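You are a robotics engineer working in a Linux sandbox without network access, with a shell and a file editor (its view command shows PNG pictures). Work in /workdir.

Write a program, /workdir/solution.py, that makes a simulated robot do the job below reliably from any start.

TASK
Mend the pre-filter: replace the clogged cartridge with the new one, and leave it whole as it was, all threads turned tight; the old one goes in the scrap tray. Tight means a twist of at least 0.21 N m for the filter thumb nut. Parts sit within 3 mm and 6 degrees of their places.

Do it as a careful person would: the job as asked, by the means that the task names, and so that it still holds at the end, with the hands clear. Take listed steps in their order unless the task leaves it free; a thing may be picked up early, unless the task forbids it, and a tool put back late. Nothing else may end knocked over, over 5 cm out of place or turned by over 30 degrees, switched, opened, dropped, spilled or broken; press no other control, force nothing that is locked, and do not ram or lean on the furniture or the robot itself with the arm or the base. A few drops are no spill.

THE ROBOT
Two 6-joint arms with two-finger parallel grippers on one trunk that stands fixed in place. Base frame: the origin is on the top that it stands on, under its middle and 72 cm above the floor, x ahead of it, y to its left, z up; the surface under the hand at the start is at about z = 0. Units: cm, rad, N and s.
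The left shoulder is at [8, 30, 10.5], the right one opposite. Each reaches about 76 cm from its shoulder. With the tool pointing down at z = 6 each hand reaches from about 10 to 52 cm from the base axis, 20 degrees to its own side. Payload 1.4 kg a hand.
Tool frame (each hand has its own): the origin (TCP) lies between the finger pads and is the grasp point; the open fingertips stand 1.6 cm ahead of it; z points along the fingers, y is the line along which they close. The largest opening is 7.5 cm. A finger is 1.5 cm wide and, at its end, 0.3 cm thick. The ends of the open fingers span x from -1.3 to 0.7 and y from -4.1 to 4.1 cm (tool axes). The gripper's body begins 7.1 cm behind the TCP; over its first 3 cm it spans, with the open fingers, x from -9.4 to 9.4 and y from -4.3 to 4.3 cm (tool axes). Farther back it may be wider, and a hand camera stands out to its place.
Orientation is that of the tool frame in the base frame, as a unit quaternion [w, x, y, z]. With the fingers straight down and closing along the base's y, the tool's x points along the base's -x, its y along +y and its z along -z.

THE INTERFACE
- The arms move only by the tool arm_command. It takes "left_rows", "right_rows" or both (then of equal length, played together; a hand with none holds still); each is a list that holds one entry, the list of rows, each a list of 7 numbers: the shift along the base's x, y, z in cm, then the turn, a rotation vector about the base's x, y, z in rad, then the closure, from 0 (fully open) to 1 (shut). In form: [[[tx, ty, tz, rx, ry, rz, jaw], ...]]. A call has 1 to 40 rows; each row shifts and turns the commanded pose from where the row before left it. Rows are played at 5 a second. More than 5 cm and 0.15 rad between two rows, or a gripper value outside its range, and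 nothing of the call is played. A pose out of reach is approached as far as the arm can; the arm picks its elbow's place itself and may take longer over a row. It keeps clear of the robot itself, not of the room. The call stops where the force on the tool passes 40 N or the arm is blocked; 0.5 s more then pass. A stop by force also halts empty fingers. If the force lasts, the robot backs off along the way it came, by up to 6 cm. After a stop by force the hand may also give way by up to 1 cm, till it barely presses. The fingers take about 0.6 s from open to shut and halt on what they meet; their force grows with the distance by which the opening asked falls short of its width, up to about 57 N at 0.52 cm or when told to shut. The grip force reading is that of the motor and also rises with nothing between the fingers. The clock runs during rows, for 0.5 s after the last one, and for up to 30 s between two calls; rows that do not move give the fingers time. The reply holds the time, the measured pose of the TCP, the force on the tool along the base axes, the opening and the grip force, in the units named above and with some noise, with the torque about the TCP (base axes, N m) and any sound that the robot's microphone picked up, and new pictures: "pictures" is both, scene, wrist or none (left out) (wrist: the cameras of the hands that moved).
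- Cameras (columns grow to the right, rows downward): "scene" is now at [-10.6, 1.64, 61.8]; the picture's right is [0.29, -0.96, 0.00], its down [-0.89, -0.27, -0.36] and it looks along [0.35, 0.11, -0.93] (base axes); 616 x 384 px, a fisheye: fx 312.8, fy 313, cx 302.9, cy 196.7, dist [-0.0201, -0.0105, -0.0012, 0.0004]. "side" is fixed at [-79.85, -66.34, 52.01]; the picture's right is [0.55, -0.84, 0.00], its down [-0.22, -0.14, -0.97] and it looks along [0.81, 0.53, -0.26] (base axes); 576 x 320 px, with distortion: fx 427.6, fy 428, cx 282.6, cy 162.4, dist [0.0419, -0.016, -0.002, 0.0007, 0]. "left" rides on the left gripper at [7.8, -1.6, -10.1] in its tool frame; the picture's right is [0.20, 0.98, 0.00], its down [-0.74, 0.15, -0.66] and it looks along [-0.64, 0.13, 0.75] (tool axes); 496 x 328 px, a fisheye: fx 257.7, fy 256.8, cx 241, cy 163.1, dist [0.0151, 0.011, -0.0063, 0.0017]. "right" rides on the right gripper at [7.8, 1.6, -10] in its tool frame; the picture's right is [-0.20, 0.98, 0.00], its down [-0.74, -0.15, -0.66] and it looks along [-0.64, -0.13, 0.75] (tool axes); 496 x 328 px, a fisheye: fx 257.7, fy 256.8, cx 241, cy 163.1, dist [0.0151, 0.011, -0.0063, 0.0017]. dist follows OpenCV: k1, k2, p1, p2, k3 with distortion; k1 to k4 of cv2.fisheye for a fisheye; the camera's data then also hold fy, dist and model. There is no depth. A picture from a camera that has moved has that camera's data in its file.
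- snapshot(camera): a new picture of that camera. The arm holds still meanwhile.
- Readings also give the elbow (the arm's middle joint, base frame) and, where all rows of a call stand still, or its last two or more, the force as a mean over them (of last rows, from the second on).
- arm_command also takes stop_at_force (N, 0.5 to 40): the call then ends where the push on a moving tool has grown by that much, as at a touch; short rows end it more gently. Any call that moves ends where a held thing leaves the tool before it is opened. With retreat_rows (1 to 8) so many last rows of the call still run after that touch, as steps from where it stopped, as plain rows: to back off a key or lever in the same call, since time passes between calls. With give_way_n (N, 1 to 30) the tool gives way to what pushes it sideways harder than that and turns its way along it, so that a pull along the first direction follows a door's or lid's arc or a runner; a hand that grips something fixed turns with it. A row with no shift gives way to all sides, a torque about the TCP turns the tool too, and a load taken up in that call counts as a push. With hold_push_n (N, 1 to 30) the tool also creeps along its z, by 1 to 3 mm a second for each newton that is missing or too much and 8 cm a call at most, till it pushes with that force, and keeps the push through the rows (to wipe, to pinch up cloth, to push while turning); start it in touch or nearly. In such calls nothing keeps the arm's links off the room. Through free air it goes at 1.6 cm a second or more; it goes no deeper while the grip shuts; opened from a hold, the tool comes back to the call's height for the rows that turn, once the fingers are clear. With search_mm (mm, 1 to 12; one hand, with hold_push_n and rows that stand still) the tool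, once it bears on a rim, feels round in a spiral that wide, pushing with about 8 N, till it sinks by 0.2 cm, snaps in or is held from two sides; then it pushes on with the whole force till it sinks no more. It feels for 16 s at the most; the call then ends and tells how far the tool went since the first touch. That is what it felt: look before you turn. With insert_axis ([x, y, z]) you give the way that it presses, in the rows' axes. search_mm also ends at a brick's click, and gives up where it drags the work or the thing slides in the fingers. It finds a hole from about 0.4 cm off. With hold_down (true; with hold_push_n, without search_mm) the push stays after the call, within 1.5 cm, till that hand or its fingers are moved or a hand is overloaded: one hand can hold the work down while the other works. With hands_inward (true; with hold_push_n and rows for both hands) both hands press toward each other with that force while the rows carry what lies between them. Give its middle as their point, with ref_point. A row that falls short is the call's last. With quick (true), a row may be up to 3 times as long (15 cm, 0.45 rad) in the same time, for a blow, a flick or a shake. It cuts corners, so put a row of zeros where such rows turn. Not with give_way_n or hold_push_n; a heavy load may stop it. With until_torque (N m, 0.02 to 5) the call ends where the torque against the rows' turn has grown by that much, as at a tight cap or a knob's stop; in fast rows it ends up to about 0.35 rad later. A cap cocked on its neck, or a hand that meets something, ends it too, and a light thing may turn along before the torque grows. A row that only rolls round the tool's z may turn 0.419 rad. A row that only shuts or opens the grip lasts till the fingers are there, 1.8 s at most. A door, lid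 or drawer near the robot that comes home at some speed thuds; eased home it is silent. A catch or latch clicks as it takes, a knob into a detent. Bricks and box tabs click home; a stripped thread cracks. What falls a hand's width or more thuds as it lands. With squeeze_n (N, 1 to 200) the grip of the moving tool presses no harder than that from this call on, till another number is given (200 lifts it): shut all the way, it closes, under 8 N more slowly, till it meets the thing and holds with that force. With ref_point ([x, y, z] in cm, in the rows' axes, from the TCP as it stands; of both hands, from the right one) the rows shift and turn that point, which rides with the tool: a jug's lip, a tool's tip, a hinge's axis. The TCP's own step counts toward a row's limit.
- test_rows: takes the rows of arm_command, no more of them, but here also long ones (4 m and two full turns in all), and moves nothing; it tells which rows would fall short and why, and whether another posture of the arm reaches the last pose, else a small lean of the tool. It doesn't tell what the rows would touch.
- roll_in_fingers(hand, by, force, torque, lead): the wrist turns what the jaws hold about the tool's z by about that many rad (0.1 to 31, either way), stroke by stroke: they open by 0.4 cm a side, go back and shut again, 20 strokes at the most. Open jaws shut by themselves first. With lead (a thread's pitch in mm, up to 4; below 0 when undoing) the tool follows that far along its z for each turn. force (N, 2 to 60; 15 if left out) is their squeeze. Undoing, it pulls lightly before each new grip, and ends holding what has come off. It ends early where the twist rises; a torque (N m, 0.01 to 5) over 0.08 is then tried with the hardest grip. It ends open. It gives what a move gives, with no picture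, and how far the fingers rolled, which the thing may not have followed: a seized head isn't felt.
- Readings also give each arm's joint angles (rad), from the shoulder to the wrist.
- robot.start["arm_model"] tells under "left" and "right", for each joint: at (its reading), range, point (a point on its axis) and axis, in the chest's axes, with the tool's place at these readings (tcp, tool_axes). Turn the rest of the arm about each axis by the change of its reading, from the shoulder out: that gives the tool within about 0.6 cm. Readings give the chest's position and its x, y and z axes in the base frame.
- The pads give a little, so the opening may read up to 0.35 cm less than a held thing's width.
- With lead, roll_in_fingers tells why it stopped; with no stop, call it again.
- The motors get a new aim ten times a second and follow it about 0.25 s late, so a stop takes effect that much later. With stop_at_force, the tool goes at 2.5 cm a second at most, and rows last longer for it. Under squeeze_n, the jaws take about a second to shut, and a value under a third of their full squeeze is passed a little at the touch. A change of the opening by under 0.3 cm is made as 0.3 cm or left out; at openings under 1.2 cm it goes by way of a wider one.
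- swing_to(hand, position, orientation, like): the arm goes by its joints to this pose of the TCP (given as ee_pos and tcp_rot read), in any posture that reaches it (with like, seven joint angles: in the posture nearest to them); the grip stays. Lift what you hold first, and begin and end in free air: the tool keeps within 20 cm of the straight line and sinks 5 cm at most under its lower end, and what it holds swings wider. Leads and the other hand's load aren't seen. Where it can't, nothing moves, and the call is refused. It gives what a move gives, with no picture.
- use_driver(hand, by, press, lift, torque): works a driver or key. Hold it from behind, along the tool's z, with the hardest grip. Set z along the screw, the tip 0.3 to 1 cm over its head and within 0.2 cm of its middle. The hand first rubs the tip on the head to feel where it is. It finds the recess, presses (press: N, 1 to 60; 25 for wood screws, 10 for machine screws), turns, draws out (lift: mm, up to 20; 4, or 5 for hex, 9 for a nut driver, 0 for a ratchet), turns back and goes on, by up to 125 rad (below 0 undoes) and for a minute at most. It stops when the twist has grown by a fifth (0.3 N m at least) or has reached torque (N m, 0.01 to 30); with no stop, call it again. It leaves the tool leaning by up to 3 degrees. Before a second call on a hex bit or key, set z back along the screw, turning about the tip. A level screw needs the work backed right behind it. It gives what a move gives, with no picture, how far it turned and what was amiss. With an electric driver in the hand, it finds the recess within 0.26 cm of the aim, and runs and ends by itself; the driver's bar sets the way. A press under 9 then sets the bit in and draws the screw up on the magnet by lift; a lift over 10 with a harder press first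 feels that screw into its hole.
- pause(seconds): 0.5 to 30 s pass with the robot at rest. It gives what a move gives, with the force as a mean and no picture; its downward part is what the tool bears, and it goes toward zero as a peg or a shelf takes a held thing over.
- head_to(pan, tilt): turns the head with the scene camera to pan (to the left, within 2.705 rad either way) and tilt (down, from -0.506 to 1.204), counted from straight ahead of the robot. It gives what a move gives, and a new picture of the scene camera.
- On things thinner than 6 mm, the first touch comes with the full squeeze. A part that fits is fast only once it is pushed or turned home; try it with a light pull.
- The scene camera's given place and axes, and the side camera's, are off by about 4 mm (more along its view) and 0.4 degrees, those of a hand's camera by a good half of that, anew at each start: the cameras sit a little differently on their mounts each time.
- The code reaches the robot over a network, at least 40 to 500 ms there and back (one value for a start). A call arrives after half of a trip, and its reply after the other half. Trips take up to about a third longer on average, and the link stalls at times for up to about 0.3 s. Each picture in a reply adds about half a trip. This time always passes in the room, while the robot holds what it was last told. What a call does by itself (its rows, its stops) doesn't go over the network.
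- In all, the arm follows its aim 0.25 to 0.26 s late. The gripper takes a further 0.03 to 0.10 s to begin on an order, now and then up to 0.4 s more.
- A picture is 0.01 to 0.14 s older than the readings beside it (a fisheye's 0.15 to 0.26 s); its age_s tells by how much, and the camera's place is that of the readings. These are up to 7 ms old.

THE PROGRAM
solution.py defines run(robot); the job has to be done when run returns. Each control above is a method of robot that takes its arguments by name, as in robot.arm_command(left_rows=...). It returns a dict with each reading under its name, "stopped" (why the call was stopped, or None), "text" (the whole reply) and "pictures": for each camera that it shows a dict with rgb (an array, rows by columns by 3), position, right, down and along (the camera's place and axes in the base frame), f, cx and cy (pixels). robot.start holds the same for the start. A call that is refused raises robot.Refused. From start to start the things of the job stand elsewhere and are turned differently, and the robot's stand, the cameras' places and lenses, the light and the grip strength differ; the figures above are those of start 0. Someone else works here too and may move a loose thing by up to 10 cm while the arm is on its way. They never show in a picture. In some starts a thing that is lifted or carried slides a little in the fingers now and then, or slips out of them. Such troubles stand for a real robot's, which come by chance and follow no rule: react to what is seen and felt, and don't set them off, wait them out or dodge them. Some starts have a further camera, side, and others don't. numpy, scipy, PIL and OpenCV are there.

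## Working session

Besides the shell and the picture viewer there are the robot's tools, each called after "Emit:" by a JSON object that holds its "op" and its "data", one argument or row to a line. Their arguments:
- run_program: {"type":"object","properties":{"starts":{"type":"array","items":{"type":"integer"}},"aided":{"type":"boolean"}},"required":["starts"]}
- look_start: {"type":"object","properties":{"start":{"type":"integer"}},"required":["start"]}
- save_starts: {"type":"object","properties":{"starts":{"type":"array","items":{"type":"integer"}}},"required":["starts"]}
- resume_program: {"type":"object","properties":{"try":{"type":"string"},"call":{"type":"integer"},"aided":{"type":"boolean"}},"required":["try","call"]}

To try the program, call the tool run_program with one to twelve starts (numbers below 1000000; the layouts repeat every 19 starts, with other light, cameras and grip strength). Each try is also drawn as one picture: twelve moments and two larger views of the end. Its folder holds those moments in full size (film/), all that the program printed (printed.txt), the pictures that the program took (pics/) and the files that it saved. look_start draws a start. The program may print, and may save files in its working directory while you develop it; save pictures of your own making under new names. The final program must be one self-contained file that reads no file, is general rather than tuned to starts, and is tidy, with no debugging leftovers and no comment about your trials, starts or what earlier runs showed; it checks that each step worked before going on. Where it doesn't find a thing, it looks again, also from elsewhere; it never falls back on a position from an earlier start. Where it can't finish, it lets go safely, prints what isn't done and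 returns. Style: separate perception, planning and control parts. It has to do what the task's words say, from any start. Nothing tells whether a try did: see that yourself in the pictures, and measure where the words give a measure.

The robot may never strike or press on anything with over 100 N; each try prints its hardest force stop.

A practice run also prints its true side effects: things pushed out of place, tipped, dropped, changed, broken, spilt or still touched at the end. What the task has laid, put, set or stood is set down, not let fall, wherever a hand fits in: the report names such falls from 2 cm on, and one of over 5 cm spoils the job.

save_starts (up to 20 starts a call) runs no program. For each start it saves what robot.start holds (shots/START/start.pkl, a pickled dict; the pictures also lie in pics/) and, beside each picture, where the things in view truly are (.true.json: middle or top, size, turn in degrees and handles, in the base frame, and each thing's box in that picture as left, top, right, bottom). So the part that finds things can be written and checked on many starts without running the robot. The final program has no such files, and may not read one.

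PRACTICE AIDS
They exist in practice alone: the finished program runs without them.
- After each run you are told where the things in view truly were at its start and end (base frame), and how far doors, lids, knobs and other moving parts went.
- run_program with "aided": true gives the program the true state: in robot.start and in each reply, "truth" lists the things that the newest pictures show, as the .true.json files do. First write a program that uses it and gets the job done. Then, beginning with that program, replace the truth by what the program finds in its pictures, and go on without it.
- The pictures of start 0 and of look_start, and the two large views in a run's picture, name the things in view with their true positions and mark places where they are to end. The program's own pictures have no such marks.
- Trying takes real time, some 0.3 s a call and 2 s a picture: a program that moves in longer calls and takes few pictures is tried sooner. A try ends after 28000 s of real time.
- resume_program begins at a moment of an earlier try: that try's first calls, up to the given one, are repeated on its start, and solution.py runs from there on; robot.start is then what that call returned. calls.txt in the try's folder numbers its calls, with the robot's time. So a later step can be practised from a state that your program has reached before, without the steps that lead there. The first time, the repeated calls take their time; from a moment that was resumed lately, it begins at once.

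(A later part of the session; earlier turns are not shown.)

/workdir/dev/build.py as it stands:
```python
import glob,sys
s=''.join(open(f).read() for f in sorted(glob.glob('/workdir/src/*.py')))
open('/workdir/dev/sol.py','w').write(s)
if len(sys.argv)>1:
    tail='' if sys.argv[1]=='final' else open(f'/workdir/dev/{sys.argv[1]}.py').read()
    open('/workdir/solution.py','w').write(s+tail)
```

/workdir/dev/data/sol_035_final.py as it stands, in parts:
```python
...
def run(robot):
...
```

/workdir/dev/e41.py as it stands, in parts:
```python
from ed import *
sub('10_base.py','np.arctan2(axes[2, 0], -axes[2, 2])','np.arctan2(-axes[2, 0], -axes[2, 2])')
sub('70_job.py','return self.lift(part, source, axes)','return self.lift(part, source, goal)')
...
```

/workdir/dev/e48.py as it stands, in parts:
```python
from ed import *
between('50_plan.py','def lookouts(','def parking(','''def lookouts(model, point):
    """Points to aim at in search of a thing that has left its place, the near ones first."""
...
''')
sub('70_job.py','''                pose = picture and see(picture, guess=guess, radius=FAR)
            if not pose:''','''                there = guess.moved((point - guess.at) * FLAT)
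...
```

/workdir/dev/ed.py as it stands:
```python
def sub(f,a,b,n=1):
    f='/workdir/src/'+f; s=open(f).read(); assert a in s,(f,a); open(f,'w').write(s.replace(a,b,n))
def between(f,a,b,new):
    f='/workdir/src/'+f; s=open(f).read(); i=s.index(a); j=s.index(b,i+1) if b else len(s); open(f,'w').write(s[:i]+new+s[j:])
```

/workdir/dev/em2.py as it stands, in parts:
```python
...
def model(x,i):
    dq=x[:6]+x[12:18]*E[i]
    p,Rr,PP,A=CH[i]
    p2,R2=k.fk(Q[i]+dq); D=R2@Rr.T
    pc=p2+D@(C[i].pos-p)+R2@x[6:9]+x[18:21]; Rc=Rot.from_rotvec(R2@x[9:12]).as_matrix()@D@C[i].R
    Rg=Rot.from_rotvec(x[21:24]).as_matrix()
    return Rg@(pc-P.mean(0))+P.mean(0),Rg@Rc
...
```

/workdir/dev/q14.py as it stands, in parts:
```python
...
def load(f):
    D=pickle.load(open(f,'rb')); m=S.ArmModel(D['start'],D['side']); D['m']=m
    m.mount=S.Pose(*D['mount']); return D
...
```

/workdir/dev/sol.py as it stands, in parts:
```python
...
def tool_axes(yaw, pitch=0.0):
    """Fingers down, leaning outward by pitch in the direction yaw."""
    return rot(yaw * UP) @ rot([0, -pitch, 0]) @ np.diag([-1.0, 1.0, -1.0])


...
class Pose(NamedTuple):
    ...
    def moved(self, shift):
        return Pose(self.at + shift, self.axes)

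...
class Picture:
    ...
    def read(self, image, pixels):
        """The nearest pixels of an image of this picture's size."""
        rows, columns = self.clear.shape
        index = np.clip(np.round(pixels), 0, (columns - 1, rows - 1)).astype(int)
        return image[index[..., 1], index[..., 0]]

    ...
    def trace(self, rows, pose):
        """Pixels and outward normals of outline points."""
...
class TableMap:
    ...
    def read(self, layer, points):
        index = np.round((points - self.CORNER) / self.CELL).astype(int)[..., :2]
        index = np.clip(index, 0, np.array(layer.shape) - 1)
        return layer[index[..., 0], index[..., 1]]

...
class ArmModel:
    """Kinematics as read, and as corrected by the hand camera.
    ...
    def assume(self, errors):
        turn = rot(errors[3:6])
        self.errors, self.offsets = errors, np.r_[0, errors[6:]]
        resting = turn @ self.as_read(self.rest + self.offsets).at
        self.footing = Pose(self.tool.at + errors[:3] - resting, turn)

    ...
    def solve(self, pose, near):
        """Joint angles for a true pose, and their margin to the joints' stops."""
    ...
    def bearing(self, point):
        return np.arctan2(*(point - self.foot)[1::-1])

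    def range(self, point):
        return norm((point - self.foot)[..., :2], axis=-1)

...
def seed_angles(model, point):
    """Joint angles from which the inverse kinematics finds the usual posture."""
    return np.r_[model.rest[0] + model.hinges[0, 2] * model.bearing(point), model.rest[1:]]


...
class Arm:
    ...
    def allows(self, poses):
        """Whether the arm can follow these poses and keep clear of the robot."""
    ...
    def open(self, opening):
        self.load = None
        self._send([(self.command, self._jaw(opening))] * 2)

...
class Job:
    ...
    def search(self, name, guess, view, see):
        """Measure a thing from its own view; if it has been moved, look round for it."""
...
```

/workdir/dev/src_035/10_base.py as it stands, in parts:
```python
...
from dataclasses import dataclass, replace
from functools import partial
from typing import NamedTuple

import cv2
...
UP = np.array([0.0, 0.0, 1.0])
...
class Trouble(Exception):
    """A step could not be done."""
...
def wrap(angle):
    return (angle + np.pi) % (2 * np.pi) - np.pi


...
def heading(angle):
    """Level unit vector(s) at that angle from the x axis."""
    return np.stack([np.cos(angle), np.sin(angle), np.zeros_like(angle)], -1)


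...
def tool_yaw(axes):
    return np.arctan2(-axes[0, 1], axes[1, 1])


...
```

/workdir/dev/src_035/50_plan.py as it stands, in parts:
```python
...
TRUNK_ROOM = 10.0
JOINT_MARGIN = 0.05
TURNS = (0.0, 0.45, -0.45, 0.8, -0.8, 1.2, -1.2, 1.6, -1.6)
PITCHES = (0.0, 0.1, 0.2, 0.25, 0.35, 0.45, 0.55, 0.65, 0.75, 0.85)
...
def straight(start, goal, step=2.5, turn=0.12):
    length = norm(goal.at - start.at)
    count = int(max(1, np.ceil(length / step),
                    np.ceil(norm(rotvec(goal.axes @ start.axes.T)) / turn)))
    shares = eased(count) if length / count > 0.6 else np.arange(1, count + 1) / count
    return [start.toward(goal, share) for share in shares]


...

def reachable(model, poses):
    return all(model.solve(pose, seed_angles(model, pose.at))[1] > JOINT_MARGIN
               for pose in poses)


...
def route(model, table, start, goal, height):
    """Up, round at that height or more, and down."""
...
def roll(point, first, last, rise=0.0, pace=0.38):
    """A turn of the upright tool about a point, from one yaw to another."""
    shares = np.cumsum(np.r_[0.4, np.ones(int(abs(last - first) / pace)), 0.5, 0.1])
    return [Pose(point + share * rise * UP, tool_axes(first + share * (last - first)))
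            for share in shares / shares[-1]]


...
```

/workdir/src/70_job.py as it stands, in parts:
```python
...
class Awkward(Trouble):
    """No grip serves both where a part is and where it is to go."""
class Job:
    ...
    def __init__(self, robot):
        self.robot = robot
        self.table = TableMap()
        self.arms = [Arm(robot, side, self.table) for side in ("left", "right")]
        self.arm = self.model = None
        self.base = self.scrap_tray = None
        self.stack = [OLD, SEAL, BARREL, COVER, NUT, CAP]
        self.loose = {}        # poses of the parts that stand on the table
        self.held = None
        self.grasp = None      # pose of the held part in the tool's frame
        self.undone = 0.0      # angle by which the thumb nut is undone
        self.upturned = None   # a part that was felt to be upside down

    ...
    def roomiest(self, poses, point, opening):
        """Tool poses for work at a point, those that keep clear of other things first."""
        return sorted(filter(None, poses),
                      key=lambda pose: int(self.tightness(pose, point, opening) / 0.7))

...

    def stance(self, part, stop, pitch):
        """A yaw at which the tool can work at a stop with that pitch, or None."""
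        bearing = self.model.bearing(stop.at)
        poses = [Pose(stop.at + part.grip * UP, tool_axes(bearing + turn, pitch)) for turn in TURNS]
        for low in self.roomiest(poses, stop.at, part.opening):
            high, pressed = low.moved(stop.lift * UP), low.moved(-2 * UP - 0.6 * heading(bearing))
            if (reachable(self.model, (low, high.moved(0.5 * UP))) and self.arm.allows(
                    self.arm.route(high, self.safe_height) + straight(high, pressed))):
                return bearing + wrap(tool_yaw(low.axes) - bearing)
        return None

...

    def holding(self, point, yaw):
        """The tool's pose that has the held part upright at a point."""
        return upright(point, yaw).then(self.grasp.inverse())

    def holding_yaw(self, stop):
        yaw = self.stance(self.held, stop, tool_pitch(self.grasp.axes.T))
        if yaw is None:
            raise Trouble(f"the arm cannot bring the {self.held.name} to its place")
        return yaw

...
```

```bash
cd /workdir; cat > tmp/m1.py <<'E'
import sys,re,pickle,numpy as np
sys.path.insert(0,'/workdir/dev')
import sol as S
np.set_printoptions(precision=3,suppress=True,linewidth=200)
import glob
for d in ['028_start61']+[f'024_start{s}' for s in (43,45,48,51,52,53,54,55,56,57,58,59)]+['028_start60','028_start63','028_start65','028_start66']:
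    tr=open(f'runs/{d}/trace.txt').read()
    L=pickle.load(open(f'runs/{d}/log.pkl','rb'))[0]
    side=re.search(r'survey  -> None (\w+)',tr).group(1)
    m=S.ArmModel(L,side); e=re.search(r'err \[([^\]]*)\] \[([^\]]*)\] mount',tr)
    m.assume(np.r_[[float(x) for x in e.group(1).split()],np.radians([float(x) for x in e.group(2).split()])])
    base=np.array([float(x) for x in re.findall(r'locate_filter  -> None \[([^\]]*)\]',tr)[-1].split()])
    out=[]
    for part in (S.BARREL,S.NEW,S.COVER,S.LOOSE_NUT,S.CAP,S.SEAL):
        mm=re.findall(r'grip '+part.name+r' pitch (\S+)',tr); p=float(mm[-1])
        def mar(p):
            low=S.Pose(base+(part.seat+part.grip)*S.UP,S.tool_axes(m.bearing(base),p)); high=low.moved((13.9-part.seat+0.5)*S.UP)
            return min(m.solve(x,S.seed_angles(m,x.at))[1] for x in (low,high))
        out.append(f'{part.name[:3]} {p:.2f}:{mar(p):.3f}/{mar(p-0.03):.3f}')
    print(d[4:],f'{m.range(base):.1f}',' '.join(out))
E
python tmp/m1.py
```

```text
start61 18.2 bar 0.25:0.058/0.036 new 0.20:0.074/0.052 cov 0.10:0.089/0.068 thu 0.10:0.110/0.089 cap 0.10:0.108/0.087 sea 0.10:0.108/0.087
start43 28.1 bar 0.25:0.124/0.092 new 0.20:0.129/0.098 cov 0.10:0.118/0.087 thu -0.00:0.038/0.007 cap -0.00:0.036/0.005 sea -0.00:0.036/0.005
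start45 28.6 bar 0.25:0.095/0.061 new 0.35:0.264/0.230 cov 0.10:0.083/0.051 thu 0.10:0.106/0.074 cap 0.10:0.104/0.072 sea 0.10:0.104/0.072
start48 15.4 bar 0.45:0.119/0.099 new 0.35:0.100/0.081 cov 0.20:0.086/0.068 thu 0.20:0.106/0.088 cap 0.20:0.105/0.087 sea 0.20:0.105/0.087
start51 26.1 bar 0.25:0.106/0.075 new 0.20:0.112/0.082 cov 0.10:0.104/0.075 thu 0.10:0.127/0.097 cap 0.10:0.125/0.095 sea 0.10:0.125/0.095
start52 20.6 bar 0.25:0.062/0.037 new 0.20:0.075/0.050 cov 0.10:0.083/0.059 thu 0.10:0.104/0.081 cap 0.10:0.102/0.079 sea 0.10:0.102/0.079
start53 24.2 bar 0.25:0.100/0.071 new 0.65:0.540/0.511 cov 0.10:0.107/0.079 thu 0.10:0.129/0.101 cap 0.10:0.127/0.099 sea 0.10:0.127/0.099
start54 30.2 bar 0.25:0.107/0.071 new 0.20:0.109/0.074 cov 0.10:0.089/0.055 thu 0.10:0.113/0.079 cap 0.10:0.110/0.077 sea 0.10:0.110/0.077
start55 30.5 bar 0.25:0.204/0.168 new 0.20:0.206/0.172 cov -0.00:0.077/0.043 thu -0.00:0.101/0.067 cap -0.00:0.098/0.065 sea -0.00:0.098/0.065
start56 20.4 bar 0.25:0.126/0.102 new 0.20:0.140/0.117 cov -0.00:0.077/0.055 thu -0.00:0.098/0.076 cap -0.00:0.096/0.075 sea -0.00:0.096/0.075
start57 22.8 bar 0.25:0.148/0.121 new 0.20:0.159/0.132 cov -0.00:0.076/0.051 thu -0.00:0.098/0.073 cap -0.00:0.096/0.071 sea -0.00:0.096/0.071
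start58 17.9 bar 0.35:0.100/0.077 new 0.25:0.076/0.053 cov 0.10:0.052/0.030 thu 0.10:0.073/0.052 cap 0.10:0.071/0.050 sea 0.10:0.071/0.050
start59 23.4 bar 0.25:0.111/0.084 new 0.20:0.122/0.095 cov 0.10:0.124/0.098 thu -0.00:0.061/0.035 cap -0.00:0.059/0.033 sea -0.00:0.059/0.033
start60 22.0 bar 0.25:0.058/0.031 new 0.20:0.069/0.043 cov 0.10:0.073/0.047 thu 0.10:0.095/0.069 cap 0.10:0.093/0.067 sea 0.10:0.093/0.067
start63 16.4 bar 0.35:0.104/0.083 new 0.25:0.086/0.066 cov 0.10:0.073/0.054 thu 0.10:0.094/0.075 cap 0.10:0.092/0.073 sea 0.10:0.092/0.073
start65 19.8 bar 0.25:0.075/0.052 new 0.20:0.090/0.067 cov 0.10:0.101/0.079 thu 0.10:0.123/0.101 cap 0.10:0.121/0.099 sea 0.10:0.121/0.099
start66 18.7 bar 0.35:0.123/0.099 new 0.20:0.057/0.034 cov 0.10:0.068/0.046 thu 0.10:0.089/0.067 cap 0.10:0.087/0.065 sea 0.10:0.087/0.065
```

```bash
cd /workdir; cat > tmp/m2.py <<'E'
import sys,re,pickle,numpy as np,glob,os
sys.path.insert(0,'/workdir/dev')
import sol as S
np.set_printoptions(precision=3,suppress=True,linewidth=200)
errs={}
for d in sorted(glob.glob('runs/0*')):
    if int(d[5:8])<17: continue
    f=d+'/trace.txt' if os.path.exists(d+'/trace.txt') else d+'/printed.txt'
    tr=open(f).read(); e=re.search(r'err \[([^\]]*)\] \[([^\]]*)\] mount',tr)
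    if e and 'survey  -> None left' in tr: errs[d.split('start')[1]]=np.r_[[float(x) for x in e.group(1).split()],np.radians([float(x) for x in e.group(2).split()])]
print(len(errs),'joint offsets deg',np.degrees(np.percentile(np.array(list(errs.values()))[:,6:],[0,50,100],axis=0)).round(1))
L=pickle.load(open('runs/028_start61/log.pkl','rb'))[0]; m=S.ArmModel(L,'left'); print(m.foot,m.limits.T)
for name,b in (('L10',(15,17.7)),('L6',(9.6,14.1)),('L4',(24,31.3)),('L1',(19.3,18.1)),('L9',(15.4,13.5)),('L17',(18.7,2.7)),('L16',(17.3,2.4)),('L5',(11.4,2.6)),('L7',(18.2,4.3))):
    base=np.r_[b,0.]; v=[]
    for e in errs.values():
        m.assume(e); row=[]
        for z in (13.55+1.0,13.55,12.95):
            x=S.Pose(base+z*S.UP,S.tool_axes(m.bearing(base),0)); row.append(m.solve(x,S.seed_angles(m,x.at))[1])
        v.append(row)
    v=np.array(v); print(name,f'{m.range(base):.1f}',*[np.percentile(v[:,k],[0,10,50,100]) for k in range(3)])
E
python tmp/m2.py
```

```text
33 joint offsets deg [[ 0.3 -0.1 -4.1 -3.3 -6.5]
 [ 0.6  0.1 -0.5 -0.8 -1. ]
 [ 0.8  0.2  6.2  1.5  3. ]]
[ 5.98 30.    0.  ] [[-2.583 -1.536  0.45  -1.536  0.035 -2.059]
 [ 3.019  2.059  3.054  1.536  3.107  2.059]]
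L10 15.3 [0.046 0.054 0.087 0.179] [0.085 0.093 0.126 0.217] [0.109 0.116 0.149 0.241]
L6 16.3 [0.049 0.06  0.096 0.202] [0.089 0.099 0.135 0.241] [0.112 0.122 0.158 0.265]
L4 18.1 [0.073 0.08  0.114 0.194] [0.112 0.119 0.153 0.232] [0.136 0.143 0.177 0.256]
L1 17.9 [0.069 0.077 0.11  0.203] [0.108 0.116 0.149 0.242] [0.132 0.14  0.173 0.265]
L9 19.0 [0.072 0.081 0.116 0.218] [0.111 0.12  0.156 0.257] [0.135 0.144 0.18  0.281]
L17 30.1 [0.029 0.033 0.091 0.198] [0.07  0.075 0.132 0.239] [0.094 0.099 0.156 0.263]
L16 29.8 [0.034 0.038 0.094 0.199] [0.074 0.079 0.135 0.24 ] [0.099 0.103 0.159 0.264]
L5 27.9 [0.057 0.061 0.112 0.212] [0.097 0.102 0.152 0.253] [0.121 0.126 0.176 0.277]
L7 28.5 [0.048 0.055 0.107 0.214] [0.089 0.096 0.147 0.254] [0.113 0.12  0.171 0.278]
```

```bash
cd /workdir/dev; python - <<'E'
from ed import *
sub('50_plan.py','''JOINT_MARGIN = 0.05
''','''JOINT_MARGIN = 0.05            # plans keep so far from the joints' stops
LEAST_MARGIN = 0.02            # and only so far where there is no other way
''')
sub('50_plan.py','''def reachable(model, poses):
    return all(model.solve(pose, seed_angles(model, pose.at))[1] > JOINT_MARGIN
               for pose in poses)
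''','''def reachable(model, poses, margin=JOINT_MARGIN):
    return all(model.solve(pose, seed_angles(model, pose.at))[1] > margin for pose in poses)
''')
between('70_job.py','    def stance(self','    def holding(self','''    def stance(self, part, stop, pitch, margins=(JOINT_MARGIN, LEAST_MARGIN)):
        """A yaw at which the tool can work at a stop with that pitch, or None."""
        bearing = self.model.bearing(stop.at)
        poses = [Pose(stop.at + part.grip * UP, tool_axes(bearing + turn, pitch)) for turn in TURNS]
        for margin, low in product(margins, self.roomiest(poses, stop.at, part.opening)):
            high, pressed = low.moved(stop.lift * UP), low.moved(-2 * UP - 0.6 * heading(bearing))
            if (reachable(self.model, (low, high.moved(0.5 * UP)), margin) and self.arm.allows(
                    self.arm.route(high, self.safe_height) + straight(high, pressed))):
                return bearing + wrap(tool_yaw(low.axes) - bearing)
        return None

    def grip_axes(self, part, source, target, pitches):
        """The first of these grips that serves at both stops."""
        for pitch in pitches:
            if self.stance(part, target, pitch, [self.grip_margin]) is not None:
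                yaw = self.stance(part, source, pitch, [JOINT_MARGIN])
                if yaw is not None:
                    return tool_axes(yaw, pitch)
        raise Awkward(f"the arm cannot carry the {part.name} to its place")

''')
sub('70_job.py','''        if yaw is None:
            raise Trouble(f"the arm cannot bring''','''        if yaw is None:
            self.grip_margin += 0.03
            raise Trouble(f"the arm cannot bring''')
sub('70_job.py','''        self.undone = 0.0 ''','''        self.grip_margin = JOINT_MARGIN    # grows after a grip that did not serve
        self.undone = 0.0 ''')
sub('10_base.py','from functools import partial\n','from functools import partial\nfrom itertools import product\n')
E
python build.py; cd ..; cat > tmp/m3.py <<'E'
exec(open('tmp/m2.py').read().split("for name,b in")[0])
for name,b in (('L10',(15,17.7)),('L6',(9.6,14.1)),('L4',(24,31.3)),('L17',(18.7,2.7)),('L16',(17.3,2.4)),('L5',(11.4,2.6)),('L7',(18.2,4.3))):
    base=np.r_[b,0.]; v=[]
    for e in errs.values():
        m.assume(e); bearing=m.bearing(base); point=base+13.55*S.UP; row=[]
        ms=[m.solve(x,S.seed_angles(m,x.at))[1] for x in (S.Pose(point+S.UP,S.tool_axes(bearing+t,0)) for t in S.TURNS)]
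        turn=next((t for mg in (0.05,0.02) for t,x in zip(S.TURNS,ms) if x>mg),0); yaw=bearing+turn
        row=[max(ms)]
        for mg in (0.05,0.02):
            lim=[]
            for sign in (-1,1):
                ends=bearing+sign*np.arange(1.75,sign*(yaw-bearing),-0.2)
                lim.append(next((end for end in ends if S.reachable(m,S.roll(point,yaw,end+sign*0.08),mg)),yaw))
            row.append(lim[1]-lim[0])
        v.append(row)
    v=np.array(v); print(name,'best margin',np.percentile(v[:,0],[0,10,50]),'range .05',np.percentile(v[:,1],[0,10,50]),'range .02',np.percentile(v[:,2],[0,10,50]))
E
python tmp/m3.py
```

```text
33 joint offsets deg [[ 0.3 -0.1 -4.1 -3.3 -6.5]
 [ 0.6  0.1 -0.5 -0.8 -1. ]
 [ 0.8  0.2  6.2  1.5  3. ]]
[ 5.98 30.    0.  ] [[-2.583 -1.536  0.45  -1.536  0.035 -2.059]
 [ 3.019  2.059  3.054  1.536  3.107  2.059]]
L10 best margin [0.046 0.054 0.087] range .05 [2.3 2.5 3.1] range .02 [3.3 3.3 3.5]
L6 best margin [0.049 0.06  0.096] range .05 [2.5 2.9 3.5] range .02 [3.3 3.5 3.5]
L4 best margin [0.073 0.08  0.114] range .05 [3.5 3.5 3.5] range .02 [3.5 3.5 3.5]
L17 best margin [0.069 0.078 0.122] range .05 [3.5 3.5 3.5] range .02 [3.5 3.5 3.5]
L16 best margin [0.071 0.08  0.123] range .05 [3.5 3.5 3.5] range .02 [3.5 3.5 3.5]
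L5 best margin [0.078 0.087 0.127] range .05 [3.5 3.5 3.5] range .02 [3.5 3.5 3.5]
L7 best margin [0.076 0.086 0.127] range .05 [3.5 3.5 3.5] range .02 [3.5 3.5 3.5]
```

```bash
cd /workdir/dev; python build.py final; cd ..; diff dev/data/sol_035_final.py solution.py; awk 'length>100{print FILENAME": "FNR}' solution.py; python -B -c "import solution"; cp solution.py dev/data/sol_036_final.py; cp -r src dev/src_036
cat > tmp/chk.py <<'E'
# replay a logged aided try through the new code: the same calls must come out
import sys,shutil; sys.path.insert(0,'/workdir/dev')
open('/workdir/dev/data/sol_chk.py','w').write(open('/workdir/solution.py').read()+open('/workdir/dev/tail.py').read())
import pickle,importlib.util,io,contextlib
sp=importlib.util.spec_from_file_location('S','/workdir/dev/data/sol_chk.py'); S=importlib.util.module_from_spec(sp); sp.loader.exec_module(S)
L=pickle.load(open('/workdir/runs/033_start63/log.pkl','rb')); out=io.StringIO()
with contextlib.redirect_stdout(out):
    try: S.run(None,old=L[:124])
    except SystemExit: pass
t=out.getvalue(); print('mismatch' in t,'CRASH' in t); print('\n'.join(t.splitlines()[-4:])[:700])
E
python tmp/chk.py
```

```text
10a11
> from itertools import product
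933c934,935
< JOINT_MARGIN = 0.05
---
> JOINT_MARGIN = 0.05            # plans keep so far from the joints' stops
> LEAST_MARGIN = 0.02            # and only so far where there is no other way
1003,1005c1005,1006
< def reachable(model, poses):
<     return all(model.solve(pose, seed_angles(model, pose.at))[1] > JOINT_MARGIN
<                for pose in poses)
---
> def reachable(model, poses, margin=JOINT_MARGIN):
>     return all(model.solve(pose, seed_angles(model, pose.at))[1] > margin for pose in poses)
1450a1452
>         self.grip_margin = JOINT_MARGIN    # grows after a grip that did not serve
1661c1663
<     def stance(self, part, stop, pitch):
---
>     def stance(self, part, stop, pitch, margins=(JOINT_MARGIN, LEAST_MARGIN)):
1665c1667
<         for low in self.roomiest(poses, stop.at, part.opening):
---
>         for margin, low in product(margins, self.roomiest(poses, stop.at, part.opening)):
1667c1669
<             if (reachable(self.model, (low, high.moved(0.5 * UP))) and self.arm.allows(
---
>             if (reachable(self.model, (low, high.moved(0.5 * UP)), margin) and self.arm.allows(
1675,1676c1677,1678
<             if self.stance(part, target, pitch) is not None:
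<                 yaw = self.stance(part, source, pitch)
---
>             if self.stance(part, target, pitch, [self.grip_margin]) is not None:
>                 yaw = self.stance(part, source, pitch, [JOINT_MARGIN])
1687a1690
>             self.grip_margin += 0.03
False False
   #113 t=236.3 pick thumb nut ([32.23 23.57  0.  ] 3.00) -> None [ 0.15 -0.02  2.06] w 2.91
   #120 t=248.7 feel [32.16 23.59  3.66] 3.60 0.40 -> True moved [  0.94   0.02 -16.55] F [1.8, -0.9, 5.9] w 2.91
   #123 t=252.5 release  -> None ['clo', 'sea', 'bar', 'cov'] [32.33 23.59 -0.06]
== #124 t=252.5 stow cover
```

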